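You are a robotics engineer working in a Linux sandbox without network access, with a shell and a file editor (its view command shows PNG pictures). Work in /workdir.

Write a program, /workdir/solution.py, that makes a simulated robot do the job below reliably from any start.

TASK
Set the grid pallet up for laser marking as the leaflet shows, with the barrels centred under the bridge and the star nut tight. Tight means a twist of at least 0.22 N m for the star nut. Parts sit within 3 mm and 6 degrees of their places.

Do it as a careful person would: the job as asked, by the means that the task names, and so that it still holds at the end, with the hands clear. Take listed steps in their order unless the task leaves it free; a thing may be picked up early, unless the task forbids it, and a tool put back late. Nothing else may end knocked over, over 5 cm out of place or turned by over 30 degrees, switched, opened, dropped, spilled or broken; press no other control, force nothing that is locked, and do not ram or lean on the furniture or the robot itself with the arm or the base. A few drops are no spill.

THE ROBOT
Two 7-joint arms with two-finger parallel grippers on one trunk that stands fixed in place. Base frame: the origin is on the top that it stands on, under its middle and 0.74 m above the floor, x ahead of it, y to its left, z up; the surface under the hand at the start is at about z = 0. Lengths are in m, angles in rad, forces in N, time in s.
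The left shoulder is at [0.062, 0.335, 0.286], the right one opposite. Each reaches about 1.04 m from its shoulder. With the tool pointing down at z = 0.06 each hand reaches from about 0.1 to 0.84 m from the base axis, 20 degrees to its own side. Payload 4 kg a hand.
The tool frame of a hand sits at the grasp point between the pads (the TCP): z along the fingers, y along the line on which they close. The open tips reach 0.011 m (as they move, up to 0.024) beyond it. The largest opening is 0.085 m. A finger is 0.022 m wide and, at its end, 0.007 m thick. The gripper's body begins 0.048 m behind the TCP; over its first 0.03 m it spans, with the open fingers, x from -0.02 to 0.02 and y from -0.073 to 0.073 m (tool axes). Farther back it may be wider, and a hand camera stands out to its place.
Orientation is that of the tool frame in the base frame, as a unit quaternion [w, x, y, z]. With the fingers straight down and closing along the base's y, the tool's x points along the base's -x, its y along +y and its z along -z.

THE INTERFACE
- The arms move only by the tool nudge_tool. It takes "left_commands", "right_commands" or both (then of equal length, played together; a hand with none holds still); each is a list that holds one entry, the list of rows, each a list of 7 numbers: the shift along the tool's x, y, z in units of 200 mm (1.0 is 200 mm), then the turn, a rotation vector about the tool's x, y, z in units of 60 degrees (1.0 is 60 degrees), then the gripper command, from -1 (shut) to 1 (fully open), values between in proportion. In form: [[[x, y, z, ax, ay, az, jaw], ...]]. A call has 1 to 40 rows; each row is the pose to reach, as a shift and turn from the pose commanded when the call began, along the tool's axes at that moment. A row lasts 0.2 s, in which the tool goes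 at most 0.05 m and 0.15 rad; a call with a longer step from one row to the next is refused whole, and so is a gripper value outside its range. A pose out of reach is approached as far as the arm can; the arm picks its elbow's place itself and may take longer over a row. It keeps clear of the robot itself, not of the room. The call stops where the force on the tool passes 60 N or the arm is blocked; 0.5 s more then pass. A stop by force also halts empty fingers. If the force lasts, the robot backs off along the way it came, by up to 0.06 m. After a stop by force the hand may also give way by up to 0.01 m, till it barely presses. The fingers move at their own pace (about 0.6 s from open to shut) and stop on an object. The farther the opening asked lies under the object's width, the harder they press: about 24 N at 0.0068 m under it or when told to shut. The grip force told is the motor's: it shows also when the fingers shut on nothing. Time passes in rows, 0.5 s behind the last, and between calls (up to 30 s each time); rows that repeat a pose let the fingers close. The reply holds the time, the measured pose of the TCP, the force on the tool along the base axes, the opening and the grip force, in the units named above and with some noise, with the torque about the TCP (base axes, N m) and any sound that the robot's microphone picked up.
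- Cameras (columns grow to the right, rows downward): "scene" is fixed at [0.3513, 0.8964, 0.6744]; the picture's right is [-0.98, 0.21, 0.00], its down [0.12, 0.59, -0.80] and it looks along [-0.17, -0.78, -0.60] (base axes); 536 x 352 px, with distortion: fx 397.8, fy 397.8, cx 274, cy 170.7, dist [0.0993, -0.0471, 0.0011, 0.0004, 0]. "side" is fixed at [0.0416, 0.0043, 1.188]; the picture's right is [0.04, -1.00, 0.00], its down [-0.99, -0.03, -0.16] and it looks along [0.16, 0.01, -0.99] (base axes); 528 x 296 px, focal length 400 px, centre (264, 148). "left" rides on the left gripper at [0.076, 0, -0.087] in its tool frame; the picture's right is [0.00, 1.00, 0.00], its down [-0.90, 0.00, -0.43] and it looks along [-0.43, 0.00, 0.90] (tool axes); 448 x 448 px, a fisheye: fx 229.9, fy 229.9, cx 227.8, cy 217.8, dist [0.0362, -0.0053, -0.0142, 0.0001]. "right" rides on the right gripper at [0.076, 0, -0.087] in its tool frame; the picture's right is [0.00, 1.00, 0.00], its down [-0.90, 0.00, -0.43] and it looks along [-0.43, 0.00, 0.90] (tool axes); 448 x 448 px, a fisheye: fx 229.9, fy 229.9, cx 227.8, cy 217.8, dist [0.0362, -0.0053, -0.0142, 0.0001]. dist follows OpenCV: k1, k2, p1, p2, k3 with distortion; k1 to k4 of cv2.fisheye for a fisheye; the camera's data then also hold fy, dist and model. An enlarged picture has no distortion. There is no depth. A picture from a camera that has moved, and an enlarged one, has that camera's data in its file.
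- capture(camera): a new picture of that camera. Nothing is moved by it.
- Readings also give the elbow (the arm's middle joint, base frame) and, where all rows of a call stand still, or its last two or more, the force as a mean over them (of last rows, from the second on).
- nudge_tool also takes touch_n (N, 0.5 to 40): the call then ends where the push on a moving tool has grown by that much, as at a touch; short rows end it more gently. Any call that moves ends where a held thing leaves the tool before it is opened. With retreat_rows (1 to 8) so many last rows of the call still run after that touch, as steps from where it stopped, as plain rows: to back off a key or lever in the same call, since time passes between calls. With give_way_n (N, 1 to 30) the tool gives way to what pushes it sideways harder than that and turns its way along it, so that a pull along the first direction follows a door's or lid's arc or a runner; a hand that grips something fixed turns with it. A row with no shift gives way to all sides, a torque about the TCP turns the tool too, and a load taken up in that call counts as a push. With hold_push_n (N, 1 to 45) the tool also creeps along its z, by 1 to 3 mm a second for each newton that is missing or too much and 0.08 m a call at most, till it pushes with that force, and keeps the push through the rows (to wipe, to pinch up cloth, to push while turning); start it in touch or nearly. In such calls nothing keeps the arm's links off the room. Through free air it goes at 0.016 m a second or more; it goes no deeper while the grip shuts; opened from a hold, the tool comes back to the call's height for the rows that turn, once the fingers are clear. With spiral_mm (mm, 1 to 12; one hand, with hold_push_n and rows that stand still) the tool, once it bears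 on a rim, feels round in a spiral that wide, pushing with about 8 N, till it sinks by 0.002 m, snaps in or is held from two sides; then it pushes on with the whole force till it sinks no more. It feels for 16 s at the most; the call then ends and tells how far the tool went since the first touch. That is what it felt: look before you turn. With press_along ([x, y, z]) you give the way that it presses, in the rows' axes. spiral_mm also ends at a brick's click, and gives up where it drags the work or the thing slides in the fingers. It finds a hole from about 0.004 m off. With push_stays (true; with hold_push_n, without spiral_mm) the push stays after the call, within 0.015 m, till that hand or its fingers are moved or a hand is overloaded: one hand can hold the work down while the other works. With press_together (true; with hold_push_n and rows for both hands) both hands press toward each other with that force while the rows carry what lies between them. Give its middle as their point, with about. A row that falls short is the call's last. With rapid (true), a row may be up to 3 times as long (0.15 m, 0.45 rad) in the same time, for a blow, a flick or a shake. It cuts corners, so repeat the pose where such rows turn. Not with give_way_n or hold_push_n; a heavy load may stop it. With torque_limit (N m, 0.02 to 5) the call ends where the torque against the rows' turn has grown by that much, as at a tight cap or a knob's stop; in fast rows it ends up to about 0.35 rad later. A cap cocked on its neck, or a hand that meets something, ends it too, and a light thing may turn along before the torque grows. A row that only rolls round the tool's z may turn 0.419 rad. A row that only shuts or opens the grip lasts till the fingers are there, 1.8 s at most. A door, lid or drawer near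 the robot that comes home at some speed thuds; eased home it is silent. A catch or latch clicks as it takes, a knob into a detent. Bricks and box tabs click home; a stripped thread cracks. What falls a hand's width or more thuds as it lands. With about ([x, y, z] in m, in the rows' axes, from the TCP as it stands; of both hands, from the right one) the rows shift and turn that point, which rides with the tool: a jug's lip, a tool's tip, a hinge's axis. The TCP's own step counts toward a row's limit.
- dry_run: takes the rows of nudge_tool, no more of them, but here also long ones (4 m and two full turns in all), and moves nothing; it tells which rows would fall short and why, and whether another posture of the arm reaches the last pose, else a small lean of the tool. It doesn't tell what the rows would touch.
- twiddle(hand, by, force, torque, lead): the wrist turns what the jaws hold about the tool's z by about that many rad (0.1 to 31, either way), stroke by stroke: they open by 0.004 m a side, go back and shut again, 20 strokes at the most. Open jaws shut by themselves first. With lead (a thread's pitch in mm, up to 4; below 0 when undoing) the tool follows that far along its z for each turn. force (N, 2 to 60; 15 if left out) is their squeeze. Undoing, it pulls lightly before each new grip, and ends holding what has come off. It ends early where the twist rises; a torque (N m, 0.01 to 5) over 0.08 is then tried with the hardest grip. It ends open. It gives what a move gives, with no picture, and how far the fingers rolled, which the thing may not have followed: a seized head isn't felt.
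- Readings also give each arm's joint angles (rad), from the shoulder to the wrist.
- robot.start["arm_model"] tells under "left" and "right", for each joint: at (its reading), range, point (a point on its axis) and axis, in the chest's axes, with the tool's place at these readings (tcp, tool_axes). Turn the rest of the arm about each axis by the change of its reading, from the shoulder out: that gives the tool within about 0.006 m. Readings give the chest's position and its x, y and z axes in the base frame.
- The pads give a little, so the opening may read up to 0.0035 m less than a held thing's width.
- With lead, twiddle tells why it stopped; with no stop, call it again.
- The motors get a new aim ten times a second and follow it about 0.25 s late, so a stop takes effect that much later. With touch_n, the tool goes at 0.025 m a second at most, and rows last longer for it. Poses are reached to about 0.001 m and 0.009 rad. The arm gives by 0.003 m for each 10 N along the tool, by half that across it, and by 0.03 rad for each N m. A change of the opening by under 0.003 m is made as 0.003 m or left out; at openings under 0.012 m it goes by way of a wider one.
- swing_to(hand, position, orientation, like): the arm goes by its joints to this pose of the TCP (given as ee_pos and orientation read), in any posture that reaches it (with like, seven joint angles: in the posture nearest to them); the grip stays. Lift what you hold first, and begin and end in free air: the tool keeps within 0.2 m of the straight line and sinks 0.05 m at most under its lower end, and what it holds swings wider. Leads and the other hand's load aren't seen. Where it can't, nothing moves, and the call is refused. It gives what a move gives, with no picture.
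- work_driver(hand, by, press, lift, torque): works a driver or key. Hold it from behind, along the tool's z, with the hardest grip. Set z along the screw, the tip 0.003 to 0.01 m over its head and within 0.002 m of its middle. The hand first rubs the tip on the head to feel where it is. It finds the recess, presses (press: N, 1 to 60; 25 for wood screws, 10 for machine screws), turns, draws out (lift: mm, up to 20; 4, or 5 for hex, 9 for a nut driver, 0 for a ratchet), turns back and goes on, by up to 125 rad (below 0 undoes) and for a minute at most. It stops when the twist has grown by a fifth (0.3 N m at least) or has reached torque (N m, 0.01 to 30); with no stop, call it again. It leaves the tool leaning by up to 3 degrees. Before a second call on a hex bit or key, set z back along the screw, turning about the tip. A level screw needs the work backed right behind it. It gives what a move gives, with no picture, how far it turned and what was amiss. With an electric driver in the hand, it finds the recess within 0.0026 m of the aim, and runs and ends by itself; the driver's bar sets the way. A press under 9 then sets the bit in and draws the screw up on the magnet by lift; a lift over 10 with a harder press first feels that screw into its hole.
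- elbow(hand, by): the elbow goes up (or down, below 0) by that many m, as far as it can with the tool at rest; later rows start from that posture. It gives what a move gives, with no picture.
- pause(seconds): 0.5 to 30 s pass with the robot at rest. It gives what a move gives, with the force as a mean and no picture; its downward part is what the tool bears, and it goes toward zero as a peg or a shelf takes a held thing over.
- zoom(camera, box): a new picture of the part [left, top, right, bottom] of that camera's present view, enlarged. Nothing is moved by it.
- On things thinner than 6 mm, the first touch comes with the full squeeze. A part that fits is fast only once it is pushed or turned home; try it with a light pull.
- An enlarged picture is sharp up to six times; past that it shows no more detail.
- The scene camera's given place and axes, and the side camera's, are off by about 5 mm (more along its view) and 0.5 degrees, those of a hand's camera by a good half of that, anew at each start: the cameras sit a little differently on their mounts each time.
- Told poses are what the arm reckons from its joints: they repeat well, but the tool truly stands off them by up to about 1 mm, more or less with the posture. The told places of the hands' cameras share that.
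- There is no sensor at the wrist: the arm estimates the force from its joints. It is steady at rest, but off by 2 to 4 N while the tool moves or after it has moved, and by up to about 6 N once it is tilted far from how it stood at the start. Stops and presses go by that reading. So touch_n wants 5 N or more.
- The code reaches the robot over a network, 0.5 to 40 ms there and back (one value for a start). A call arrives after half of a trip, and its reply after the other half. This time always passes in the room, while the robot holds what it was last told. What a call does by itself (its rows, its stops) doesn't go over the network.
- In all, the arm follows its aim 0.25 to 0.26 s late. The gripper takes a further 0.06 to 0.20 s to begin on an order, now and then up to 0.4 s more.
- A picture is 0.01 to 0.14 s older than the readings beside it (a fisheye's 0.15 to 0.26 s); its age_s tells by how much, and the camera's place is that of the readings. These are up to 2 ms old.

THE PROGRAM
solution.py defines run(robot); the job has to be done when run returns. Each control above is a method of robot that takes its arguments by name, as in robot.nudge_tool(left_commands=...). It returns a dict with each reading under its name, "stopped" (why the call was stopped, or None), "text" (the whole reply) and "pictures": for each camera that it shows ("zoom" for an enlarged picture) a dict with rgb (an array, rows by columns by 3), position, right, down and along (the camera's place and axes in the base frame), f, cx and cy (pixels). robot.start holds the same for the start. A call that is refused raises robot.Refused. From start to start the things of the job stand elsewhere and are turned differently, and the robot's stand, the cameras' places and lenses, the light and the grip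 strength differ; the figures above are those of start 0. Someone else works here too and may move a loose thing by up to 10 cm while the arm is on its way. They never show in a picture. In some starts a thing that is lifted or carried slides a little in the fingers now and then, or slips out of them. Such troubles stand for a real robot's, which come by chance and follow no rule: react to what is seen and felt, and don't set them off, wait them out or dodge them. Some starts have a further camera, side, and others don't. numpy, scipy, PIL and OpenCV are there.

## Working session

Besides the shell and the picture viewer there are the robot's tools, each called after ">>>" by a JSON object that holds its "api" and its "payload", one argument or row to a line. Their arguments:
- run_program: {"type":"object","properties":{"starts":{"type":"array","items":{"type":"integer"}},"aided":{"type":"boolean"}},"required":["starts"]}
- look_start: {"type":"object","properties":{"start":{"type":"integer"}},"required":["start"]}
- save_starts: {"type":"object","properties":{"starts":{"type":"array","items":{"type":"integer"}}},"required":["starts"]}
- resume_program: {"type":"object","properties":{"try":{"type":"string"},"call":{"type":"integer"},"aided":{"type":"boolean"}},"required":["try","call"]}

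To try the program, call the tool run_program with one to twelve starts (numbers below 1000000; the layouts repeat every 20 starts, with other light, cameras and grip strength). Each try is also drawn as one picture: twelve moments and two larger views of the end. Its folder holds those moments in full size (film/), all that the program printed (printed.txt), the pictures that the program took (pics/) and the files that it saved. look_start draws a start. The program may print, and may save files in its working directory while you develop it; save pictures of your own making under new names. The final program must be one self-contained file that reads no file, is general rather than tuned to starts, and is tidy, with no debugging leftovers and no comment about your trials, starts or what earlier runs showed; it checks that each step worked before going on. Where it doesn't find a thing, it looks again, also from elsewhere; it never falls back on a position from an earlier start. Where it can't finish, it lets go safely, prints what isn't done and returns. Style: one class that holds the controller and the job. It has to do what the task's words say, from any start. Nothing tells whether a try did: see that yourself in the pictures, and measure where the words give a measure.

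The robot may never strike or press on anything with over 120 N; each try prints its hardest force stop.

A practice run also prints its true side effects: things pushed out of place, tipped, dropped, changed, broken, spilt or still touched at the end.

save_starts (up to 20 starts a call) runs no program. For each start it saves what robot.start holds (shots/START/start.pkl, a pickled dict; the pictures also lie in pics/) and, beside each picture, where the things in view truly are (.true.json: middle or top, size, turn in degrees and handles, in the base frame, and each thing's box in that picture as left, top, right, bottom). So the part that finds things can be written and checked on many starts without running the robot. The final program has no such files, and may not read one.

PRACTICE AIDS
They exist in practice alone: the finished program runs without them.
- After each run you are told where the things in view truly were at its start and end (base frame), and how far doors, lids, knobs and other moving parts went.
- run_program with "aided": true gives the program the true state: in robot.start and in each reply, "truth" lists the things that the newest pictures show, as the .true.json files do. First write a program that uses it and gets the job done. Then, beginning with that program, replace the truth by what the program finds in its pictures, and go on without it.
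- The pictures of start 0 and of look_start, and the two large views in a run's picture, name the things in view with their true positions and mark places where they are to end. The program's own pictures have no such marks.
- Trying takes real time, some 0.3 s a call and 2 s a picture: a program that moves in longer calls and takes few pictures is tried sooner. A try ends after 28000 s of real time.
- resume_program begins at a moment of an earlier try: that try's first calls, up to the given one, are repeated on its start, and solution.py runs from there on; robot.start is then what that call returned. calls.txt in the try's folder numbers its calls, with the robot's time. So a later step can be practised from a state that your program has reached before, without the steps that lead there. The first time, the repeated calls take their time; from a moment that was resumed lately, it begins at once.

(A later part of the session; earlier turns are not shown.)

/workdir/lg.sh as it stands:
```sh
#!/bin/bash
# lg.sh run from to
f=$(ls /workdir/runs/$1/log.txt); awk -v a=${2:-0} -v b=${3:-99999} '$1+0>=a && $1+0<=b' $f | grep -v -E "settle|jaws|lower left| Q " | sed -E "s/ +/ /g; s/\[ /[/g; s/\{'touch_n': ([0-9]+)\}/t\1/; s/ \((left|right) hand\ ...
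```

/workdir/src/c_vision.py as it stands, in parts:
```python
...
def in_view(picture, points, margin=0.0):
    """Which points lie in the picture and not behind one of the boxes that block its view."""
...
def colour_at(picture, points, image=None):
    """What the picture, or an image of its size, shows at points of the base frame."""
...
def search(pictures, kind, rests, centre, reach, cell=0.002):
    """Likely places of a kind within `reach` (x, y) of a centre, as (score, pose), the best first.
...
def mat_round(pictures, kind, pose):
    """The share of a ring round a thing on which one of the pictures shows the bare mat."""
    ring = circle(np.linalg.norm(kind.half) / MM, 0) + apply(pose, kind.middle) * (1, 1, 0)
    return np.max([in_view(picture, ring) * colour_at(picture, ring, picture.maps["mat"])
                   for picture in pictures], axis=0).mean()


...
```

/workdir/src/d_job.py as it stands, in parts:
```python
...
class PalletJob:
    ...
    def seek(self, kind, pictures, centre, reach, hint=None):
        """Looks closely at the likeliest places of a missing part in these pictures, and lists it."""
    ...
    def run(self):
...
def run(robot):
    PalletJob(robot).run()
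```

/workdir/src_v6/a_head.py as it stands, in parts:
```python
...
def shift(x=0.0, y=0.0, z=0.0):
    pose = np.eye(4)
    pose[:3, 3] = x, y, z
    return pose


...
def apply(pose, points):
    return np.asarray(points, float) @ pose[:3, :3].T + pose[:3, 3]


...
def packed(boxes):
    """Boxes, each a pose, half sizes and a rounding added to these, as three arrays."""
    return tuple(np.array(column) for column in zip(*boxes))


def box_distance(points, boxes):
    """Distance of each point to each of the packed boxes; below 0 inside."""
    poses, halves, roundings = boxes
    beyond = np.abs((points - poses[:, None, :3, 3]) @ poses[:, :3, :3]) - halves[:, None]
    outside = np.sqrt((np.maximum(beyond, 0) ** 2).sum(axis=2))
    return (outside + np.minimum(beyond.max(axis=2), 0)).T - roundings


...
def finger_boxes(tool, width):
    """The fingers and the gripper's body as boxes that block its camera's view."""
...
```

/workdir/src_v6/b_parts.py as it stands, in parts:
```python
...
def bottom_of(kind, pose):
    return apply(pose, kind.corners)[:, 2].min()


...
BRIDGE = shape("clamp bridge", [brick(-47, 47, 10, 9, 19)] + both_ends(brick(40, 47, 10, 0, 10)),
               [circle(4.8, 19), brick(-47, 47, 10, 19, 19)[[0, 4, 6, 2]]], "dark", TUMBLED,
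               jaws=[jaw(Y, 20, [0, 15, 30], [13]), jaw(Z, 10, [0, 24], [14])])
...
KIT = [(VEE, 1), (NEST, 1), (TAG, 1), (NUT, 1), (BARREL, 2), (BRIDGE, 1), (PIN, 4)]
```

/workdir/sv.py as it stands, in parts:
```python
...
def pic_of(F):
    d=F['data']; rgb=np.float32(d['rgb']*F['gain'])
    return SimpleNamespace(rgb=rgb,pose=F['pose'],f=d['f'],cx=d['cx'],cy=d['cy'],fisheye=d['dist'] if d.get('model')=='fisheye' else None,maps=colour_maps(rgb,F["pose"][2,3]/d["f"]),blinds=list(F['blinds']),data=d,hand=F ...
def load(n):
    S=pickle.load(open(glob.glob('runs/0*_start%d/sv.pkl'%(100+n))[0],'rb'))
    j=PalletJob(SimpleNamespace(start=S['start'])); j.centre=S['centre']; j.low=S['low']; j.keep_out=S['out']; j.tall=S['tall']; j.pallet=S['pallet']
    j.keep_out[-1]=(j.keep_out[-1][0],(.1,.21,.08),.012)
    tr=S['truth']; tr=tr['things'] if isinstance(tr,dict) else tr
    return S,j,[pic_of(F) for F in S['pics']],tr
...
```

>>> {"api": "run_program", "payload": {
  "starts": [251,252,253,254,255,256,257,258,259,260,261,262]
}}

```text
start 251: the program ran to its end; ended at 745 s after 347 calls; force stops 0; side effects: none; picture: runs/037_start251/film.png
truly, at the start (base frame, m): locating pin middle [0.314, -0.008, 0.015], turned -30.0 degrees; locating pin middle [0.474, -0.129, 0.015], turned -158.0 degrees; locating pin middle [0.413, -0.026, 0.015], turned 75.0 degrees; locating pin middle [0.09, -0.085, 0.015], turned -83.0 degrees; sensor barrel middle [0.29, -0.547, 0.018], turned -90.0 degrees; sensor barrel middle [0.29, -0.599, 0.018], turned -90.0 degrees; plate nest middle [0.108, 0.19, 0.013], turned -95.0 degrees; vee block middle [0.5, 0.147, 0.014], turned -4.0 degrees; blank tag middle [0.29, -0.453, 0.016], turned -90.0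 degrees; clamp bridge middle [0.417, -0.67, 0.01], turned 171.0 degrees; star nut middle [0.427, -0.474, 0.013], turned -89.0 degrees; leaflet middle [0.599, -0.195, 0.133], turned -89.0 degrees
truly, at the end (base frame, m): locating pin middle [0.39, -0.3, 0.023], turned 175.0 degrees; sensor barrel middle [0.39, -0.211, 0.052], turned -90.0 degrees; sensor barrel middle [0.389, -0.271, 0.052], turned -90.0 degrees; plate nest middle [0.311, -0.181, 0.033], turned 90.0 degrees; vee block middle [0.389, -0.241, 0.034], turned -90.0 degrees; blank tag middle [0.311, -0.18, 0.044], turned 90.0 degrees; clamp bridge middle [0.389, -0.239, 0.062], turned 90.0 degrees; star nut middle [0.39, -0.24, 0.084], turned 130.0 degrees

start 252: the program ran to its end; ended at 836 s after 394 calls; force stops 0; side effects: none; picture: runs/037_start252/film.png
truly, at the start (base frame, m): locating pin middle [0.368, 0.249, 0.015], turned 99.0 degrees; locating pin middle [0.422, 0.042, 0.015], turned -127.0 degrees; locating pin middle [0.19, 0.293, 0.015], turned 22.0 degrees; locating pin middle [0.452, 0.18, 0.015], turned 106.0 degrees; sensor barrel middle [0.29, -0.447, 0.018], turned -90.0 degrees; sensor barrel middle [0.29, -0.499, 0.018], turned -90.0 degrees; plate nest middle [0.1, 0.12, 0.013], turned -27.0 degrees; vee block middle [0.406, 0.087, 0.014], turned -179.0 degrees; blank tag middle [0.29, -0.353, 0.016], turned -90.0 degrees; clamp bridge middle [0.382, -0.301, 0.01], turned 68.0 degrees; star nut middle [0.18, -0.385, 0.013], turned 5.0 degrees; leaflet middle [0.613, -0.121, 0.133], turned -92.0 degrees
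truly, at the end (base frame, m): locating pin middle [0.39, -0.08, 0.023], turned -161.0 degrees; locating pin middle [0.39, -0.2, 0.023], turned 33.0 degrees; locating pin middle [0.31, -0.12, 0.023], turned -17.0 degrees; sensor barrel middle [0.39, -0.11, 0.052], turned -90.0 degrees; sensor barrel middle [0.39, -0.17, 0.052], turned -90.0 degrees; plate nest middle [0.31, -0.081, 0.033], turned 90.0 degrees; vee block middle [0.39, -0.14, 0.034], turned 90.0 degrees; blank tag middle [0.31, -0.081, 0.044], turned -90.0 degrees; clamp bridge middle [0.39, -0.139, 0.061], turned 90.0 degrees; star nut middle [0.39, -0.14, 0.083], turned -72.0 degrees

start 253: the program ran to its end; ended at 751 s after 365 calls; force stops 0; side effects: none; picture: runs/037_start253/film.png
truly, at the start (base frame, m): locating pin middle [0.215, 0.056, 0.015], turned 77.0 degrees; locating pin middle [0.391, 0.188, 0.015], turned -19.0 degrees; locating pin middle [0.192, 0.26, 0.015], turned -96.0 degrees; locating pin middle [0.225, 0.164, 0.015], turned -63.0 degrees; sensor barrel middle [0.29, -0.297, 0.018], turned -90.0 degrees; sensor barrel middle [0.29, -0.349, 0.018], turned -90.0 degrees; plate nest middle [0.363, 0.405, 0.013], turned -143.0 degrees; vee block middle [0.493, 0.377, 0.014], turned -75.0 degrees; blank tag middle [0.29, -0.203, 0.016], turned -90.0 degrees; clamp bridge middle [0.393, -0.358, 0.01], turned -77.0 degrees; star nut middle [0.072, -0.109, 0.013], turned 38.0 degrees; leaflet middle [0.572, -0.076, 0.133], turned -90.0 degrees
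truly, at the end (base frame, m): locating pin middle [0.31, 0.11, 0.023], turned -30.0 degrees; locating pin middle [0.31, 0.03, 0.023], turned -107.0 degrees; locating pin middle [0.39, -0.05, 0.023], turned -52.0 degrees; sensor barrel middle [0.39, 0.039, 0.052], turned -90.0 degrees; sensor barrel middle [0.39, -0.021, 0.052], turned 90.0 degrees; plate nest middle [0.31, 0.07, 0.033], turned -90.0 degrees; vee block middle [0.391, 0.009, 0.034], turned 90.0 degrees; blank tag middle [0.31, 0.069, 0.044], turned -90.0 degrees; clamp bridge middle [0.39, 0.01, 0.061], turned 90.0 degrees; star nut middle [0.39, 0.01, 0.083], turned -144.0 degrees

start 254: the program ran to its end; ended at 751 s after 359 calls; force stops 0; side effects: none; picture: runs/037_start254/film.png
truly, at the start (base frame, m): locating pin middle [0.305, 0.121, 0.015], turned 77.0 degrees; locating pin middle [0.183, -0.17, 0.015], turned -94.0 degrees; locating pin middle [0.261, -0.097, 0.015], turned 159.0 degrees; locating pin middle [0.221, 0.113, 0.015], turned 149.0 degrees; sensor barrel middle [0.29, -0.447, 0.018], turned -90.0 degrees; sensor barrel middle [0.29, -0.499, 0.018], turned -90.0 degrees; plate nest middle [0.076, 0.145, 0.013], turned 59.0 degrees; vee block middle [0.457, 0.127, 0.014], turned 102.0 degrees; blank tag middle [0.291, -0.36, 0.016], turned -86.0 degrees; clamp bridge middle [0.16, -0.406, 0.01], turned 113.0 degrees; star nut middle [0.364, -0.293, 0.013], turned -108.0 degrees; leaflet middle [0.575, -0.263, 0.133], turned -88.0 degrees
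truly, at the end (base frame, m): locating pin middle [0.39, -0.2, 0.023], turned -101.0 degrees; sensor barrel middle [0.391, -0.11, 0.052], turned -90.0 degrees; sensor barrel middle [0.39, -0.17, 0.052], turned -90.0 degrees; plate nest middle [0.31, -0.08, 0.033], turned 90.0 degrees; vee block middle [0.39, -0.14, 0.034], turned 90.0 degrees; blank tag middle [0.31, -0.08, 0.044], turned -90.0 degrees; clamp bridge middle [0.389, -0.139, 0.061], turned -90.0 degrees; star nut middle [0.39, -0.14, 0.083], turned 104.0 degrees

start 255: the program ran to its end; ended at 733 s after 378 calls; force stops 0; side effects: none; picture: runs/037_start255/film.png
truly, at the start (base frame, m): locating pin middle [0.137, 0.188, 0.015], turned -6.0 degrees; locating pin middle [0.109, 0.079, 0.015], turned 105.0 degrees; locating pin middle [0.096, 0.134, 0.015], turned -130.0 degrees; locating pin middle [0.28, 0.466, 0.015], turned 134.0 degrees; sensor barrel middle [0.24, -0.297, 0.018], turned -90.0 degrees; sensor barrel middle [0.24, -0.349, 0.018], turned -90.0 degrees; plate nest middle [0.37, 0.447, 0.013], turned 80.0 degrees; vee block middle [0.403, 0.313, 0.014], turned -12.0 degrees; blank tag middle [0.24, -0.203, 0.016], turned -90.0 degrees; clamp bridge middle [0.43, -0.306, 0.01], turned 171.0 degrees; star nut middle [0.153, 0.029, 0.013], turned -111.0 degrees; leaflet middle [0.565, -0.014, 0.133], turned -91.0 degrees
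truly, at the end (base frame, m): locating pin middle [0.26, 0.03, 0.023], turned 28.0 degrees; locating pin middle [0.34, 0.07, 0.023], turned 143.0 degrees; locating pin middle [0.34, -0.05, 0.023], turned -142.0 degrees; locating pin middle [0.26, 0.11, 0.023], turned 33.0 degrees; sensor barrel middle [0.34, 0.039, 0.052], turned -90.0 degrees; sensor barrel middle [0.341, -0.021, 0.052], turned -90.0 degrees; plate nest middle [0.261, 0.07, 0.033], turned 90.0 degrees; vee block middle [0.341, 0.009, 0.034], turned -90.0 degrees; blank tag middle [0.261, 0.07, 0.044], turned -90.0 degrees; clamp bridge middle [0.341, 0.01, 0.062], turned -90.0 degrees; star nut middle [0.34, 0.01, 0.083], turned 117.0 degrees

start 256: the program ran to its end; ended at 729 s after 353 calls; force stops 0; side effects: none; picture: runs/037_start256/film.png
truly, at the start (base frame, m): locating pin middle [0.271, 0.218, 0.015], turned -58.0 degrees; locating pin middle [0.192, 0.342, 0.015], turned 131.0 degrees; locating pin middle [0.243, 0.054, 0.015], turned -96.0 degrees; locating pin middle [0.155, 0.119, 0.015], turned 41.0 degrees; sensor barrel middle [0.29, -0.297, 0.018], turned -90.0 degrees; sensor barrel middle [0.29, -0.349, 0.018], turned -90.0 degrees; plate nest middle [0.406, 0.352, 0.013], turned -141.0 degrees; vee block middle [0.574, 0.342, 0.014], turned -70.0 degrees; blank tag middle [0.285, -0.204, 0.016], turned -89.0 degrees; clamp bridge middle [0.418, -0.29, 0.01], turned -148.0 degrees; star nut middle [0.409, -0.104, 0.013], turned -12.0 degrees; leaflet middle [0.614, 0.02, 0.133], turned -90.0 degrees
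truly, at the end (base frame, m): locating pin middle [0.31, 0.11, 0.023], turned 142.0 degrees; locating pin middle [0.39, 0.07, 0.023], turned 142.0 degrees; sensor barrel middle [0.39, 0.039, 0.052], turned -90.0 degrees; sensor barrel middle [0.39, -0.021, 0.052], turned -90.0 degrees; plate nest middle [0.31, 0.069, 0.033], turned -90.0 degrees; vee block middle [0.389, 0.009, 0.034], turned 90.0 degrees; blank tag middle [0.31, 0.069, 0.044], turned -90.0 degrees; clamp bridge middle [0.39, 0.01, 0.061], turned -90.0 degrees; star nut middle [0.39, 0.01, 0.083], turned 163.0 degrees

start 257: the program ran to its end; ended at 909 s after 418 calls; force stops 0; side effects: none; picture: runs/037_start257/film.png
truly, at the start (base frame, m): locating pin middle [0.511, 0.288, 0.015], turned -87.0 degrees; locating pin middle [0.202, 0.245, 0.015], turned 68.0 degrees; locating pin middle [0.352, 0.428, 0.015], turned 173.0 degrees; locating pin middle [0.481, 0.339, 0.015], turned 169.0 degrees; sensor barrel middle [0.29, -0.347, 0.018], turned -90.0 degrees; sensor barrel middle [0.29, -0.399, 0.018], turned -90.0 degrees; plate nest middle [0.37, 0.246, 0.013], turned -94.0 degrees; vee block middle [0.157, 0.131, 0.014], turned 12.0 degrees; blank tag middle [0.29, -0.253, 0.016], turned -90.0 degrees; clamp bridge middle [0.22, -0.095, 0.01], turned -71.0 degrees; star nut middle [0.511, -0.308, 0.013], turned -33.0 degrees; leaflet middle [0.587, -0.014, 0.133], turned -92.0 degrees
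truly, at the end (base frame, m): locating pin middle [0.31, 0.06, 0.023], turned 79.0 degrees; locating pin middle [0.31, -0.02, 0.023], turned 169.0 degrees; locating pin middle [0.39, 0.02, 0.023], turned 118.0 degrees; locating pin middle [0.39, -0.1, 0.023], turned -180.0 degrees; sensor barrel middle [0.39, -0.01, 0.052], turned -90.0 degrees; sensor barrel middle [0.39, -0.07, 0.052], turned -90.0 degrees; plate nest middle [0.31, 0.02, 0.033], turned -90.0 degrees; vee block middle [0.39, -0.04, 0.034], turned 90.0 degrees; blank tag middle [0.31, 0.02, 0.044], turned -90.0 degrees; clamp bridge middle [0.39, -0.041, 0.061], turned -90.0 degrees; star nut middle [0.39, -0.04, 0.083], turned -14.0 degrees

start 258: the program ran to its end; ended at 1294 s after 569 calls; force stops 0; side effects: none; picture: runs/037_start258/film.png
truly, at the start (base frame, m): locating pin middle [0.215, 0.116, 0.015], turned 6.0 degrees; locating pin middle [0.256, 0.403, 0.015], turned 97.0 degrees; locating pin middle [0.323, 0.382, 0.015], turned 64.0 degrees; locating pin middle [0.475, -0.037, 0.015], turned -123.0 degrees; sensor barrel middle [0.29, -0.347, 0.018], turned -90.0 degrees; sensor barrel middle [0.29, -0.399, 0.018], turned -90.0 degrees; plate nest middle [0.345, 0.248, 0.013], turned 116.0 degrees; vee block middle [0.475, 0.298, 0.014], turned 74.0 degrees; blank tag middle [0.29, -0.253, 0.016], turned -90.0 degrees; clamp bridge middle [0.24, -0.025, 0.01], turned -111.0 degrees; star nut middle [0.205, -0.156, 0.013], turned 83.0 degrees; leaflet middle [0.622, -0.013, 0.133], turned -90.0 degrees
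truly, at the end (base frame, m): sensor barrel middle [0.39, -0.011, 0.052], turned -90.0 degrees; sensor barrel middle [0.39, -0.071, 0.052], turned -90.0 degrees; plate nest middle [0.311, 0.02, 0.033], turned -90.0 degrees; vee block middle [0.39, -0.041, 0.034], turned -90.0 degrees; blank tag middle [0.311, 0.02, 0.044], turned -90.0 degrees; clamp bridge middle [0.39, -0.041, 0.061], turned -90.0 degrees; star nut middle [0.39, -0.04, 0.083], turned -12.0 degrees

start 259: the program ran to its end; ended at 755 s after 361 calls; force stops 0; side effects: none; picture: runs/037_start259/film.png
truly, at the start (base frame, m): locating pin middle [0.345, 0.147, 0.015], turned 77.0 degrees; locating pin middle [0.166, 0.042, 0.015], turned -143.0 degrees; locating pin middle [0.315, 0.299, 0.015], turned -94.0 degrees; locating pin middle [0.127, 0.176, 0.015], turned 60.0 degrees; sensor barrel middle [0.29, -0.397, 0.018], turned -90.0 degrees; sensor barrel middle [0.29, -0.449, 0.018], turned -90.0 degrees; plate nest middle [0.173, -0.087, 0.013], turned 159.0 degrees; vee block middle [0.486, 0.317, 0.014], turned -1.0 degrees; blank tag middle [0.29, -0.303, 0.016], turned -90.0 degrees; clamp bridge middle [0.427, -0.252, 0.01], turned -34.0 degrees; star nut middle [0.205, -0.308, 0.013], turned 27.0 degrees; leaflet middle [0.611, -0.145, 0.133], turned -92.0 degrees
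truly, at the end (base frame, m): locating pin middle [0.31, -0.07, 0.023], turned 89.0 degrees; locating pin middle [0.39, -0.15, 0.023], turned -131.0 degrees; locating pin middle [0.39, -0.03, 0.023], turned 8.0 degrees; locating pin middle [0.31, 0.01, 0.023], turned 49.0 degrees; sensor barrel middle [0.39, -0.061, 0.052], turned -90.0 degrees; sensor barrel middle [0.39, -0.121, 0.052], turned -90.0 degrees; plate nest middle [0.31, -0.03, 0.033], turned 90.0 degrees; vee block middle [0.39, -0.091, 0.034], turned -90.0 degrees; blank tag middle [0.31, -0.03, 0.044], turned -90.0 degrees; clamp bridge middle [0.389, -0.089, 0.061], turned 90.0 degrees; star nut middle [0.39, -0.09, 0.083], turned 167.0 degrees

start 260: the program ran to its end; ended at 793 s after 368 calls; force stops 0; side effects: none; picture: runs/037_start260/film.png
truly, at the start (base frame, m): locating pin middle [0.221, 0.047, 0.015], turned -160.0 degrees; locating pin middle [0.436, 0.275, 0.015], turned 73.0 degrees; locating pin middle [0.163, 0.281, 0.015], turned 158.0 degrees; locating pin middle [0.208, 0.235, 0.015], turned 168.0 degrees; sensor barrel middle [0.29, -0.347, 0.018], turned -90.0 degrees; sensor barrel middle [0.29, -0.399, 0.018], turned -90.0 degrees; plate nest middle [0.236, 0.137, 0.013], turned -140.0 degrees; vee block middle [0.378, 0.402, 0.014], turned -146.0 degrees; blank tag middle [0.293, -0.259, 0.016], turned -87.0 degrees; clamp bridge middle [0.457, -0.39, 0.01], turned -16.0 degrees; star nut middle [0.146, -0.192, 0.013], turned 39.0 degrees; leaflet middle [0.608, -0.025, 0.133], turned -92.0 degrees
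truly, at the end (base frame, m): locating pin middle [0.39, 0.02, 0.023], turned -58.0 degrees; locating pin middle [0.31, -0.02, 0.023], turned -30.0 degrees; locating pin middle [0.31, 0.06, 0.023], turned -79.0 degrees; locating pin middle [0.39, -0.1, 0.023], turned 141.0 degrees; sensor barrel middle [0.39, -0.011, 0.052], turned -90.0 degrees; sensor barrel middle [0.39, -0.071, 0.052], turned -90.0 degrees; plate nest middle [0.31, 0.02, 0.033], turned -90.0 degrees; vee block middle [0.39, -0.041, 0.034], turned 90.0 degrees; blank tag middle [0.31, 0.02, 0.044], turned -90.0 degrees; clamp bridge middle [0.389, -0.04, 0.061], turned 90.0 degrees; star nut middle [0.39, -0.04, 0.083], turned 164.0 degrees

start 261: the program ran to its end; ended at 792 s after 386 calls; force stops 0; side effects: none; picture: runs/037_start261/film.png
truly, at the start (base frame, m): locating pin middle [0.206, 0.264, 0.015], turned -1.0 degrees; locating pin middle [0.143, 0.051, 0.015], turned -96.0 degrees; locating pin middle [0.235, 0.11, 0.015], turned -45.0 degrees; locating pin middle [0.344, 0.23, 0.015], turned -105.0 degrees; sensor barrel middle [0.29, -0.347, 0.018], turned -90.0 degrees; sensor barrel middle [0.29, -0.399, 0.018], turned -90.0 degrees; plate nest middle [0.4, 0.477, 0.013], turned 84.0 degrees; vee block middle [0.478, 0.333, 0.014], turned 25.0 degrees; blank tag middle [0.29, -0.253, 0.016], turned -90.0 degrees; clamp bridge middle [0.21, -0.1, 0.01], turned -99.0 degrees; star nut middle [0.515, -0.38, 0.013], turned 163.0 degrees; leaflet middle [0.606, 0.023, 0.133], turned -84.0 degrees
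truly, at the end (base frame, m): locating pin middle [0.31, 0.06, 0.023], turned 84.0 degrees; locating pin middle [0.39, 0.02, 0.023], turned -15.0 degrees; locating pin middle [0.39, -0.1, 0.023], turned -34.0 degrees; locating pin middle [0.31, -0.02, 0.023], turned -94.0 degrees; sensor barrel middle [0.39, -0.011, 0.052], turned -90.0 degrees; sensor barrel middle [0.39, -0.071, 0.052], turned -90.0 degrees; plate nest middle [0.31, 0.019, 0.033], turned 90.0 degrees; vee block middle [0.39, -0.041, 0.034], turned -90.0 degrees; blank tag middle [0.31, 0.019, 0.044], turned -90.0 degrees; clamp bridge middle [0.39, -0.041, 0.061], turned 90.0 degrees; star nut middle [0.39, -0.04, 0.083], turned 162.0 degrees

start 262: the program ran to its end; ended at 826 s after 389 calls; force stops 0; side effects: none; picture: runs/037_start262/film.png
truly, at the start (base frame, m): locating pin middle [0.259, 0.314, 0.015], turned 152.0 degrees; locating pin middle [0.158, 0.28, 0.015], turned -84.0 degrees; locating pin middle [0.1, 0.041, 0.015], turned 85.0 degrees; locating pin middle [0.423, 0.021, 0.015], turned -77.0 degrees; sensor barrel middle [0.24, -0.397, 0.018], turned -90.0 degrees; sensor barrel middle [0.24, -0.449, 0.018], turned -90.0 degrees; plate nest middle [0.354, 0.176, 0.013], turned -64.0 degrees; vee block middle [0.485, 0.318, 0.014], turned -168.0 degrees; blank tag middle [0.235, -0.313, 0.016], turned -91.0 degrees; clamp bridge middle [0.354, -0.513, 0.01], turned -48.0 degrees; star nut middle [0.257, -0.567, 0.013], turned 76.0 degrees; leaflet middle [0.562, -0.078, 0.133], turned -92.0 degrees
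truly, at the end (base frame, m): locating pin middle [0.26, -0.07, 0.023], turned -51.0 degrees; locating pin middle [0.26, 0.01, 0.023], turned -66.0 degrees; sensor barrel middle [0.34, -0.06, 0.052], turned -90.0 degrees; sensor barrel middle [0.34, -0.12, 0.052], turned -90.0 degrees; plate nest middle [0.26, -0.03, 0.033], turned 90.0 degrees; vee block middle [0.34, -0.09, 0.034], turned 90.0 degrees; blank tag middle [0.26, -0.031, 0.044], turned -90.0 degrees; clamp bridge middle [0.34, -0.09, 0.061], turned 90.0 degrees; star nut middle [0.34, -0.09, 0.083], turned -77.0 degrees
```

```bash
cd /workdir; rm -rf src_v7; cp -r src src_v7; python3 sm.py 037 | cut -c1-600; grep -h twiddle runs/037*/log.txt | cut -c1-200 | sed -E "s/ +/ /g"
```

```text
037_start251 put 11 elb 0 t 745.2 SPIRAL@359 
037_start252 put 11 elb 0.3 t 835.9 SPIRAL@211 DET@481 LOST:nut@506 loc.59 DET@547 
037_start253 put 11 elb 0.22 t 751.1  
037_start254 put 11 elb 0.21 t 751.3 SPIRAL@171 
037_start255 put 11 elb 0 t 733.1  
037_start256 put 11 elb 0 t 729.0  
037_start257 put 11 elb 0.34 t 909.2 STOP@237 TRAVEL:False@241 SLIP:pin@241 LOST:pin@258 loc.19 loc.65 DET@331 
037_start258 put 11 elb 0.25 t 1293.9 STOP@168 TRAVEL:False@173 SLIP:pin@173 LOST:pin@174 loc.00 loc.00 loc.20 loc.21 loc.35 loc.26 loc.10 loc.32 loc.30 loc.25 loc.16 loc.00 loc.00 loc.17 loc.55 DET@722 
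037_start259 put 11 elb 0.28 t 755.2  
037_start260 put 11 elb 0.31 t 793.2 SPIRAL@515 
037_start261 put 11 elb 0.21 t 791.5 STOP@228 TRAVEL:False@230 SLIP:pin@230 LOST:pin@231 loc.70 
037_start262 put 11 elb 0.41 t 825.9 LOST:nes@315 loc.76 
 526.1 twiddle [ 389.8 -239.6 108.2] F [-0.5, -1.5, 2.8] w 51.2 [('fingers rolled', 16.755)]
 593.2 twiddle [ 389.7 -239.8 106. ] F [-0.3, 0.1, 2.2] w 51.2 [('fingers rolled', 12.566)]
 653.8 twiddle [ 389.9 -240.3 104. ] F [-0.2, 1.2, 2.5] w 51.5 the twist at the wrist rose to the torque asked for [('fingers rolled', 9.163)]
 614.7 twiddle [ 390.7 -140.1 108. ] F [0.3, 0.9, 0.2] w 51.2 [('fingers rolled', 16.406)]
 680.9 twiddle [ 390.5 -140.2 105.9] F [-1.0, 0.8, 0.7] w 51.6 [('fingers rolled', 12.566)]
 741.2 twiddle [ 389.9 -139.9 103.4] F [-1.7, 0.3, -0.4] w 51.6 the twist at the wrist rose to the torque asked for [('fingers rolled', 10.105)]
 532.2 twiddle [389.7 9.6 107.2] F [2.8, 1.3, 0.1] w 50.7 [('fingers rolled', 16.581)]
 598.2 twiddle [390.2 9.2 105.1] F [1.3, 2.0, 0.6] w 51.1 [('fingers rolled', 12.392)]
 658.3 twiddle [389.6 9.6 103.3] F [1.4, 0.7, 1.3] w 51.1 the twist at the wrist rose to the torque asked for [('fingers rolled', 10.21)]
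 530.8 twiddle [ 390.6 -141.2 109.4] F [1.0, 0.6, 0.8] w 51.5 [('fingers rolled', 16.406)]
 596.8 twiddle [ 390.4 -141.4 108. ] F [0.2, 0.0, 0.3] w 51.5 [('fingers rolled', 12.566)]
 656.6 twiddle [ 389.5 -141.3 108. ] F [0.7, 0.7, 0.2] w 51.5 the twist at the wrist rose to the torque asked for [('fingers rolled', 10.105)]
 518.1 twiddle [340.5 9.7 110. ] F [-0.6, -0.5, -2.2] w 51.7 [('fingers rolled', 16.93)]
 583.2 twiddle [341.7 9.5 108.5] F [0.6, -0.8, -0.5] w 51.7 [('fingers rolled', 12.566)]
 642.4 twiddle [340.7 9.7 108. ] F [-0.7, 0.1, -1.8] w 51.7 the twist at the wrist rose to the torque asked for [('fingers rolled', 8.727)]
 501.5 twiddle [390.7 10. 110.2] F [0.2, 1.3, 0.6] w 51.6 [('fingers rolled', 15.882)]
 565.3 twiddle [390. 9.9 108.5] F [-0.3, 0.8, 1.3] w 51.6 [('fingers rolled', 12.566)]
 626.2 twiddle [390.3 9.7 106.6] F [0.0, 2.0, 1.5] w 51.1 the twist at the wrist rose to the torque asked for [('fingers rolled', 10.559)]
 687.0 twiddle [390.3 -40.3 107.4] F [1.5, -0.2, -0.9] w 51.2 [('fingers rolled', 16.057)]
 753.0 twiddle [390.2 -39.8 105.3] F [2.7, 0.9, 0.2] w 51.2 [('fingers rolled', 12.566)]
 813.8 twiddle [390.8 -40.2 103.6] F [1.6, 0.8, -1.4] w 51.2 the twist at the wrist rose to the torque asked for [('fingers rolled', 10.542)]
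1067.2 twiddle [390. -40.3 107.4] F [0.0, -1.6, 1.9] w 51.3 [('fingers rolled', 15.533)]
1130.4 twiddle [389.8 -39.9 105.5] F [-0.7, -1.1, -1.0] w 51.3 [('fingers rolled', 12.392)]
1189.7 twiddle [390.4 -39.8 103.7] F [-0.3, -0.5, 0.2] w 51.7 the twist at the wrist rose to the torque asked for [('fingers rolled', 10.996)]
 526.1 twiddle [390.5 -91.2 107.9] F [2.0, 0.7, -0.5] w 51.1 [('fingers rolled', 15.359)]
 590.2 twiddle [390.2 -90.6 106.1] F [1.2, 0.3, -1.1] w 51.1 [('fingers rolled', 12.566)]
 649.8 twiddle [389.6 -90.4 105. ] F [2.0, -0.6, -1.4] w 51.1 the twist at the wrist rose to the torque asked for [('fingers rolled', 10.996)]
 564.5 twiddle [389.8 -39.3 107.7] F [1.6, -2.0, 0.6] w 51.1 [('fingers rolled', 15.359)]
 627.6 twiddle [390.1 -39.9 106.2] F [0.5, 1.5, 0.2] w 51.1 [('fingers rolled', 12.566)]
 687.0 twiddle [390. -40.5 105.1] F [-0.2, 0.2, 0.5] w 51.7 the twist at the wrist rose to the torque asked for [('fingers rolled', 10.996)]
 567.6 twiddle [390.7 -39.6 108.1] F [-1.2, -0.1, -0.2] w 51.1 [('fingers rolled', 16.057)]
 634.9 twiddle [390.4 -40.1 104.9] F [1.5, -0.3, 0.0] w 51.1 [('fingers rolled', 12.566)]
 695.6 twiddle [390.5 -40.2 104.1] F [0.0, 1.8, 0.0] w 51.1 the twist at the wrist rose to the torque asked for [('fingers rolled', 10.542)]
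 604.2 twiddle [339.7 -90.8 108.2] F [1.4, 0.9, 0.2] w 51.3 [('fingers rolled', 16.232)]
 671.0 twiddle [339.9 -90.8 107.4] F [1.5, 1.0, -0.7] w 51.3 [('fingers rolled', 12.566)]
 730.4 twiddle [340. -90.8 105.6] F [1.4, 0.3, -0.7] w 51.6 the twist at the wrist rose to the torque asked for [('fingers rolled', 10.105)]
```

```bash
cd /workdir && ./lg.sh 037_start258 150 725 190 | grep -E "plan|locate|LOST|nudge|sought|SEEK|SLIP" | head -40; ./lg.sh 037_start252 470 580 170 | grep -E "plan|locate|LOST|nudge|sought|SEEK|SLIP"; cat sk5.py
```

```text
 159.8 plan locating pin FINAL cost 0.9 left lean -0.00>0.00 w 12 open 32 grip [0. 0. 42.] q7 -0.8 -0.1 cpu 0.9
 162.8 nudge t8 -> [322.8 381.3 42.1] F [0.4, -0.2, 0.8] w 31.9 
 168.5 nudge {} -> row 22: the held thing left the tool [425.3 -14.5 133.4] F [-1.2, 0.8, 0.2] w 0.0 
 173.3 SLIP locating pin tool [425.3 -14.5 133.4]
 174.2 LOST locating pin at [389.9 -100.1 23. ]
 196.6 SEEK#0 locating pin truth []
 211.8 locate#15 ng pin at [251.3 -26.5 35. ] share 0.00 [236.3 -35.3 4. ] yaw -103.8 tilt 90.1
 234.6 locate#24 ng pin at [251.3 -0.5 6. ] share 0.00 [235. -44.7 13.6] yaw 46.8 tilt 11.0
 258.5 locate#41 ng pin at [527.3 -188.5 15. ] share 0.20 [536.5 -200.1 29.8] yaw -171.0 tilt 28.9
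 282.8 locate#46 ng pin at [527.3 157.5 15. ] share 0.21 [538.3 181.4 33. ] yaw 19.0 tilt 107.6
 306.8 locate#51 ng pin at [389.3 -136.5 35. ] share 0.35 [368.8 -141.2 16.4] yaw -169.6 tilt 96.6
 330.6 locate#64 ng pin at [368.8 -141.2 16.4] share 0.26 [364.9 -136.5 9. ] yaw 171.3 tilt 41.3
 330.6 sought bl[475 296 14] ne[349 248 13] ta[291 -251 15] nu[205 -
 330.6 plan locating pin FINAL cost 0.4 right lean -0.00>-0.00 w 12 open 32 grip [-0. 0. 42.] q7 -1.3 -0.2 cpu 0.5
 343.6 plan locating pin FINAL cost 0.3 right lean -0.00>0.00 w 12 open 32 grip [-0. 0. 42.] q7 -1.3 -0.2 cpu 0.4
 346.0 nudge t8 -> [214.7 116.7 41.8] F [-1.3, 1.4, 0.7] w 32.3 
 361.5 nudge t6 -> row 12: TOUCH [389.9 -99.1 49.8] F [-0.4, 1.7, 0.1] w 12.1 
 368.9 plan locating pin FINAL cost 1.5 right lean -0.00>-0.00 w 12 open 32 grip [0. 0. 44.] q7 0.4 0.1 cpu 1.3
 373.8 plan locating pin FINAL cost 1.3 right lean -0.00>0.00 w 12 open 32 grip [0. 0. 44.] q7 0.4 0.1 cpu 1.4
 377.1 nudge t8 -> [475.2 -36.8 44.6] F [-1.2, -1.4, 0.2] w 31.7 
 390.5 nudge t6 -> row 13: TOUCH [310. -19.1 52.4] F [-2.3, 0.3, 0.6] w 12.1 
 439.5 SEEK#1 locating pin truth []
 462.4 locate#79 ng pin at [287. 360. 35.] share 0.10 [264.2 355.7 4.6] yaw -133.8 tilt 68.2
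 490.0 locate#88 ng pin at [331. -342. 35.] share 0.32 [310. -344.1 28. ] yaw 102.7 tilt 88.9
 512.9 locate#93 ng pin at [281. -392. 35.] share 0.30 [293.3 -402.2 31.3] yaw 81.9 tilt 97.2
 535.8 locate#98 ng pin at [333. -392. 35.] share 0.25 [308.8 -401.6 31.2] yaw 86.7 tilt 77.4
 561.9 locate#103 ng pin at [267. 200. 15.] share 0.16 [266. 210. 0.4] yaw 129.0 tilt 12.5
 561.9 sought bl[475 296 14] ne[349 248 13] ta[291 -251 15] nu[205 -
 620.3 SEEK#2 locating pin truth []
 640.9 locate#112 ng pin at [67. -12. 15.] share 0.00 [30.6 -12. 22. ] yaw 38.5 tilt 0.0
 665.9 locate#117 ng pin at [85. 390. 15.] share 0.00 [91.4 363.2 15. ] yaw -5.7 tilt 0.1
 698.2 locate#122 ng pin at [283. 352. 35.] share 0.17 [263.6 360.8 0.8] yaw 57.5 tilt 9.9
 722.6 locate#131 ng pin at [421. 22. 26.] share 0.55 [416.9 21.4 27.1] yaw -84.8 tilt 89.2
 722.6 sought pi[416 21 26]T1 bl[475 296 14] ne[349 248 13] ta[291 -2
 722.6 plan locating pin DETOUR [200. 84.] cost 5.5 right lean 0.79>-0.78 w 12 open 32 grip [-20.7 -0. 30.8] q7 -0.3 -2.6 cpu 2.1
 473.0 nudge t6 -> row 18: TOUCH [389.5 -139.6 83.8] F [-0.1, 0.8, -1.6] w 19.9 
 481.8 plan star nut DETOUR [180. -224.] cost 1.7 left lean 0.12>0.12 w 34 open 54 grip [1. 1.7 33. ] q7 -2.6 -0.0 cpu 0.3
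 498.2 plan star nut DETOUR [180. -224.] cost 1.5 left lean 0.25>0.25 w 34 open 54 grip [2.1 3.6 33.8] q7 -2.4 -0.0 cpu 0.3
 500.5 nudge t8 -> [181.8 -382.5 33.8] F [-1.2, -0.9, -0.1] w 55.2 
 506.6 LOST star nut at [180.1 -385.5 12.5]
 532.8 SEEK#0 star nut truth []
 547.8 locate#71 ar nut at [96.1 -413.5 12.5] share 0.59 [94. -413.4 13. ] yaw -96.3 tilt 1.3
 547.8 sought nu[93 -413 12]
 547.8 plan star nut DETOUR [400. -404.] cost 3.5 right lean 0.60>0.60 w 34 open 54 grip [4.8 8.2 34.1] q7 0.0 0.0 cpu 1.2
 564.2 plan star nut DETOUR [400. -404.] cost 3.2 right lean 0.60>0.60 w 34 open 54 grip [4.8 8.2 34.1] q7 0.0 0.0 cpu 0.8
 568.5 nudge t8 -> [101.6 -419. 34.6] F [0.0, -0.6, -1.0] w 54.4 
exec(open('sv.py').read().split("if __name__")[0])
S=pickle.load(open(glob.glob('runs/%s*/seek.pkl'%sys.argv[1])[0],'rb')); ims=[]
for i in sys.argv[2:]:
    s=S[int(i)]; k={k.name:k for k,_ in KIT}[s['kind']]; P=[pic_of(p) for p in s['pics']]; cell=max(s['reach'])/250
    a=ortho_(P,s['centre'],s['reach'],cell,0.02); b=ortho_(P,s['centre'],s['reach'],cell,0.02,k.colour); ims+=[a,b]
    print([(round(float(sc),2),np.int32(apply(p,k.middle)*1e3)) for sc,p in search(P,k,k.rests,s['centre'],s['reach'])[:4]])
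tile(ims,2)
```

```bash
cd /workdir && python3 sk5.py 037_start258 0 1 2>&1 | tail -3 | cut -c1-400
```

```text
[(0.82, array([475, -36,  15], dtype=int32)), (0.74, array([ 527, -188,   15], dtype=int32)), (0.73, array([251,   0,   6], dtype=int32)), (0.72, array([529, 147,   6], dtype=int32))]
[(0.81, array([275, 362,  15], dtype=int32)), (0.77, array([ 261, -397,    6], dtype=int32)), (0.75, array([ 303, -345,    6], dtype=int32)), (0.72, array([531, 182,   6], dtype=int32))]
```

View /workdir/m.png

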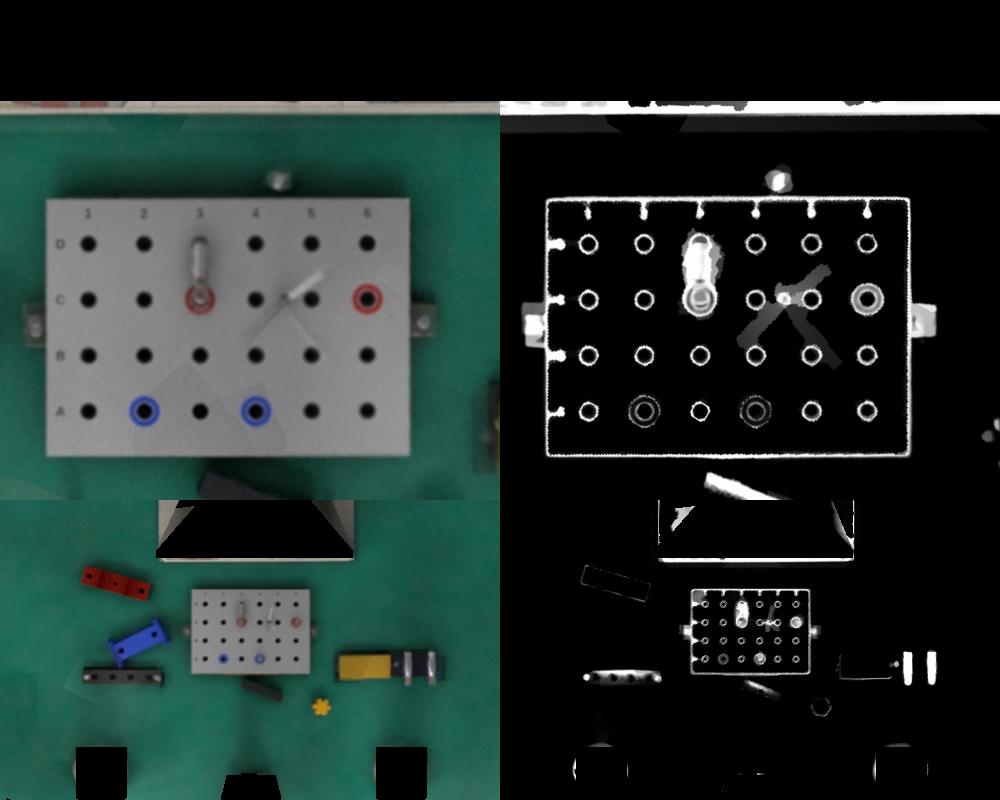

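```bash
cd /workdir && cat sv.py fv.py; echo ----; cat sk8.py; echo ---; ls runs/037_start258/pics | head -20; ls runs/0*/seek.pkl | wc -l; df -h . | tail -1
```

```text
import pickle,glob,time,sys
exec(''.join(open('src/%s.py'%n).read() for n in('a_head','b_parts','c_vision','d_job')))
from ortho import tile
np.set_printoptions(precision=2,suppress=True,linewidth=170)
def pic_of(F):
    d=F['data']; rgb=np.float32(d['rgb']*F['gain'])
    return SimpleNamespace(rgb=rgb,pose=F['pose'],f=d['f'],cx=d['cx'],cy=d['cy'],fisheye=d['dist'] if d.get('model')=='fisheye' else None,maps=colour_maps(rgb,F["pose"][2,3]/d["f"]),blinds=list(F['blinds']),data=d,hand=F['hand'])
def load(n):
    S=pickle.load(open(glob.glob('runs/0*_start%d/sv.pkl'%(100+n))[0],'rb'))
    j=PalletJob(SimpleNamespace(start=S['start'])); j.centre=S['centre']; j.low=S['low']; j.keep_out=S['out']; j.tall=S['tall']; j.pallet=S['pallet']
    j.keep_out[-1]=(j.keep_out[-1][0],(.1,.21,.08),.012)
    tr=S['truth']; tr=tr['things'] if isinstance(tr,dict) else tr
    return S,j,[pic_of(F) for F in S['pics']],tr
def ortho_(pictures,centre,reach,cell,z,key=None):
    x,y=(m+np.arange(-h,h,cell) for m,h in zip(centre,reach))
    pts=np.stack(np.broadcast_arrays(x,y[:,None],z),axis=-1); num=0; den=0
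    for p in pictures:
        d=np.linalg.norm(pts-p.pose[:3,3],axis=-1); w=(in_view(p,pts,0.004)*(p.pose[2,3]/d)**3/d)**2
        v=colour_at(p,pts,None if key is None else np.dstack([p.maps[key]*255]*3))
        num=num+w[...,None]*v; den=den+w[...,None]
    return np.ascontiguousarray(np.uint8(np.clip(num/(den+.01),0,255)).transpose(1,0,2)[::-1,::-1])
if __name__=='__main__':
  for n in map(int,sys.argv[1:]) if sys.argv[1:] else range(20):
    S,j,pics,tr=load(n); out=''
    for kind,count in KIT:
        T=np.array([t['centre'] for t in tr if t['name']==kind.name]); good=[]; bad=[]
        for sc,pose in search(pics,kind,[shift(z=kind.stand)@kind.rests[0]],j.centre,BENCH):
            if not j.vacant(kind,pose): continue
            if kind is PIN: sc+=0.4*(mat_round(pics,kind,pose)-1)
            d=np.hypot(*(T-pose[:3,3])[:,:2].T).min()
            if d<0.012: good.append((sc,d)); j.things.append(loose_part(kind,pose))
            else: bad.append((sc,pose))
        good.sort(reverse=True); bad.sort(key=lambda b:-b[0]); flag='!' if len(good)<count or bad and bad[0][0]>good[count-1][0]-0.1 else ' '
        out+=' |%s%s %s'%(flag,kind.name.split()[-1][:3],','.join('%d'%(100*s) for s,_ in good)+'/'+('%d'%(100*bad[0][0]) if bad else '-')+('%s'%np.int32(bad[0][1][:2,3]*1e3) if bad and flag=='!' else '')+(' e%d'%(1e3*max(d for _,d in good)) if good and max(d for _,d in good)>.005 else ''))
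    print(n,out[out.rindex('|'):],flush=True)
# view fits: python3 fv.py run cols scale idx...
exec(open('vt.py').read())
def load(run):
    return pickle.load(open(glob.glob('runs/%s*/fits.pkl'%run)[0],'rb'))
KS={k.name:k for k in [k for k,_ in KIT]+[PALLET]}
def pic_of(F):
    d=F['data']; rgb=np.float32(d['rgb']*F['gain'])
    return SimpleNamespace(rgb=rgb,pose=F['pose'],f=d['f'],cx=d['cx'],cy=d['cy'],fisheye=d['dist'] if d.get('model')=='fisheye' else None,maps=colour_maps(rgb,F["pose"][2,3]/d["f"]),blinds=F['blinds'],data=d,hand=F['hand'])
if __name__=='__main__':
    FF=load(sys.argv[1]); s=float(sys.argv[3])
    tile([draw(pic_of(FF[int(i)]),KS[FF[int(i)]['kind']],FF[int(i)]['P'],'%s %.2f'%(i,FF[int(i)]['share']),s) for i in sys.argv[4:]],int(sys.argv[2]))
----
import pickle,numpy as np,itertools
D=pickle.load(open('cands.pkl','rb')); H={'locating pin':.015,'sensor barrel':.035,'clamp bridge':.047}
def rank(C,T,k,w):
    if not len(C): return 99
    key=C[:,0]+w[0]*C[:,1]**w[1]-w[2]*C[:,1+w[3]]; pl=[]
    for p in C[np.argsort(-key)][:,4:6]:
        if all(np.hypot(*(p-q))>.02 for q in pl):
            if np.hypot(*(p-T[:2]))<.02+H[k]*.3: return len(pl)
            pl.append(p)
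    return 99
res=[]
for w in itertools.product((0,.15,.3,.45),(1,2,4),(0,.3,.5,.7,1),(1,2)):
    r=[rank(C,T,k,w) for _,_,k,T,C in D]; res.append((np.mean(np.minimum(r,25)),w,r))
base=res[0]; res.sort(key=lambda x:x[0])
print(''.join(k.split()[-1][:2].rjust(3) for _,_,k,_,_ in D))
for m,w,r in [base]+res[:8]: print(''.join('%3d'%x for x in r),'%.2f'%m,w)
---
000_left.json
000_left.png
000_right.json
000_right.png
000_scene.json
000_scene.png
000_side.json
000_side.png
007_left.json
007_left.png
011_left.json
011_left.png
014_left.json
014_left.png
018_left.json
018_left.png
021_right.json
021_right.png
025_right.json
025_right.png
122
/dev/vda        252G   15G   67G  18% /
```

```bash
cd /workdir && cat > cd1.py <<'EOF'
exec(open('sv.py').read().split("if __name__")[0])
import json,os
from PIL import Image
KS={k.name:k for k,_ in KIT}
def told(d):
    P=np.eye(4); P[:3,:3]=np.c_[d['right'],d['down'],d['along']]; P[:3,3]=d['position']; return P
def likeness(pictures,kind,pose,f=0.5):
    points=apply(pose,kind.middle+(kind.corners-kind.middle)*f)
    W=[];V=[]
    for p in pictures:
        d=np.linalg.norm(points-p.pose[:3,3],axis=1)
        W.append((in_view(p,points,0.004)*(p.pose[2,3]/d)**3/d)**2); V.append(colour_at(p,points,p.maps[kind.colour]))
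    W=np.array(W); return ((W*V).sum(axis=0)/(W.sum(axis=0)+0.01)).mean()
def one(run):
    out=[]
    try: S=pickle.load(open(run+'/seek.pkl','rb'))
    except Exception: return out
    S=[(i,s) for i,s in enumerate(S) if s['kind'] in('locating pin','sensor barrel','clamp bridge') and s.get('truth') and 'boxes' in s and 'out' in s]
    if not S: return out
    F=pickle.load(open(run+'/fits.pkl','rb')); ref={}
    for f in F[8:]: ref[f['hand']]=f
    if len(ref)<2: return out
    old=[]
    for fn in [f for f in sorted(glob.glob(run+'/pics/*.json')) if not os.path.basename(f).startswith('000') and 'true' not in f][:8]:
        d=json.load(open(fn)); h='left' if 'left' in fn else 'right'
        if 'dist' not in d: return out
        d['rgb']=np.array(Image.open(fn[:-4]+'png').convert('RGB')); r=ref[h]
        cam=[f for f in F if f['hand']==h][-1]
        fish=[p for _,s in S for p in s['pics'] if p['hand']==h]
        base=fish[0] if fish else None
        if base is not None:
            pose=told(d)@np.linalg.inv(told(base['data']))@base['pose']; tool=told(d)@np.linalg.inv(told(base['data']))@base['data']['tool']
        else:
            pose=told(d); tool=pose@np.linalg.inv(told(S[0][1]['pics'][0]['data']))@S[0][1]['pics'][0]['data']['tool']
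        old.append(pic_of(dict(data=d,gain=r['gain'],pose=pose,blinds=finger_boxes(tool,.085)+S[0][1]['pics'][0]['blinds'][5:],hand=h)))
    last=None
    for i,s in S:
        k=KS[s['kind']]; B=packed(s['boxes']); O=packed(s['out']+s['boxes'])
        T=[np.array(t['centre']) for t in s['truth'] if t['name']==k.name]
        T=[t for t in T if box_distance(t[None],B).min()>-0.002 or k is BRIDGE]
        if len(T)!=1: continue
        T=T[0]
        if (np.abs(T[:2]-s['centre'])>np.array(s['reach'])-.01).any(): continue
        key=(k.name,tuple(np.round(T/.02)),len(s['pics']))
        if key==last: continue
        last=key
        P=[pic_of(p) for p in s['pics']]
        rests=[shift(z=h)@rest for rest in k.rests for h in {0,k.stand,.02,.04} if apply(rest,k.middle)[2]<.025]
        C=[]
        for sc,pose in search(P,k,rests,s['centre'],s['reach']):
            m=apply(pose,k.middle); bottom=bottom_of(k,pose)
            if box_distance(m[None],O).min()<=min(k.half)/2-.002: continue
            if not(box_distance(np.array([(*m[:2],bottom)]),B).min()<.012 or bottom<k.stand+.005): continue
            C.append((sc,mat_round(P,k,pose),likeness(old,k,pose),likeness(P,k,pose),*m))
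            if len(C)>=250: break
        out.append((run[5:],i,k.name,T,np.array(C),len(P)))
    return out
from multiprocessing import Pool
runs=[os.path.dirname(f) for f in sorted(glob.glob('runs/0*/seek.pkl')) if f[5:8]>='024']
D=[x for r in Pool(2).imap(one,runs) for x in r]; pickle.dump(D,open('cands2.pkl','wb')); print(len(D))
EOF
time python3 cd1.py
```

```text
132
real	0m53.666s
user	1m35.166s
sys	0m4.240s
```

```bash
cd /workdir && cat > cd2.py <<'EOF'
import pickle,numpy as np,itertools
D=pickle.load(open('cands2.pkl','rb')); H={'locating pin':.015,'sensor barrel':.035,'clamp bridge':.047}
def rank(C,T,k,w):
    if not len(C): return 99
    key=C[:,0]+w[0]*C[:,1]**4-w[1]*C[:,2]; pl=[]
    for p in C[np.argsort(-key)][:,4:6]:
        if all(np.hypot(*(p-q))>.02 for q in pl):
            if np.hypot(*(p-T[:2]))<.02+H[k]*.3: return len(pl)
            pl.append(p)
    return 99
res=[]
for w in itertools.product((0.3,0,.1,.2,.45),(0,.2,.3,.4,.5,.7,1)):
    r=np.array([rank(C,T,k,w) for _,_,k,T,C,n in D]); res.append((np.mean(np.minimum(r,15)),w,r))
base=res[0]; res.sort(key=lambda x:x[0])
for m,w,r in [base]+res[:8]: print('%.2f'%m,w,'first',(r==0).sum(),'top3',(r<3).sum(),'top5',(r<5).sum(),'top10',(r<10).sum(),'none',(r==99).sum())
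b=res[0][2]
for d,x,y in zip(D,base[2],b):
    if max(x,y)>3: print(d[0],d[1],d[2][-6:],np.int32(d[3]*1e3),d[5],x,y)
EOF
python3 cd2.py
```

```text
1.02 (0.3, 0) first 92 top3 110 top5 123 top10 131 none 0
0.69 (0, 0.2) first 96 top3 120 top5 126 top10 131 none 0
0.70 (0.1, 0.2) first 100 top3 118 top5 125 top10 131 none 0
0.72 (0.1, 0.3) first 98 top3 120 top5 124 top10 131 none 0
0.77 (0.2, 0.3) first 95 top3 120 top5 125 top10 131 none 0
0.78 (0.2, 0.2) first 96 top3 117 top5 124 top10 131 none 0
0.80 (0, 0) first 96 top3 114 top5 126 top10 131 none 0
0.83 (0.1, 0) first 96 top3 113 top5 125 top10 131 none 0
0.85 (0.1, 0.4) first 91 top3 117 top5 124 top10 131 none 0
024_start123 2 barrel [318  -1  50] 3 5 5
024_start123 3 bridge [360 -96  20] 3 7 6
027_start213 2 ng pin [391 188  15] 3 6 6
027_start213 3 ng pin [391 188  15] 8 6 5
028_start213 2 ng pin [391 188  15] 3 5 1
028_start213 3 ng pin [391 188  15] 8 4 3
034_start158 0 ng pin [475 -37  15] 3 0 4
034_start159 3 barrel [396 -60  53] 3 4 3
034_start159 4 barrel [ 387 -119   70] 3 14 11
034_start159 5 barrel [ 444 -120   38] 3 5 4
034_start159 6 barrel [ 371 -120   53] 3 4 2
036_start148 0 ng pin [406 194  26] 3 6 1
036_start150 6 barrel [405  30  53] 3 7 5
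036_start151 5 bridge [ 368 -296   40] 3 3 4
036_start152 5 ng pin [293  17  35] 3 4 2
```

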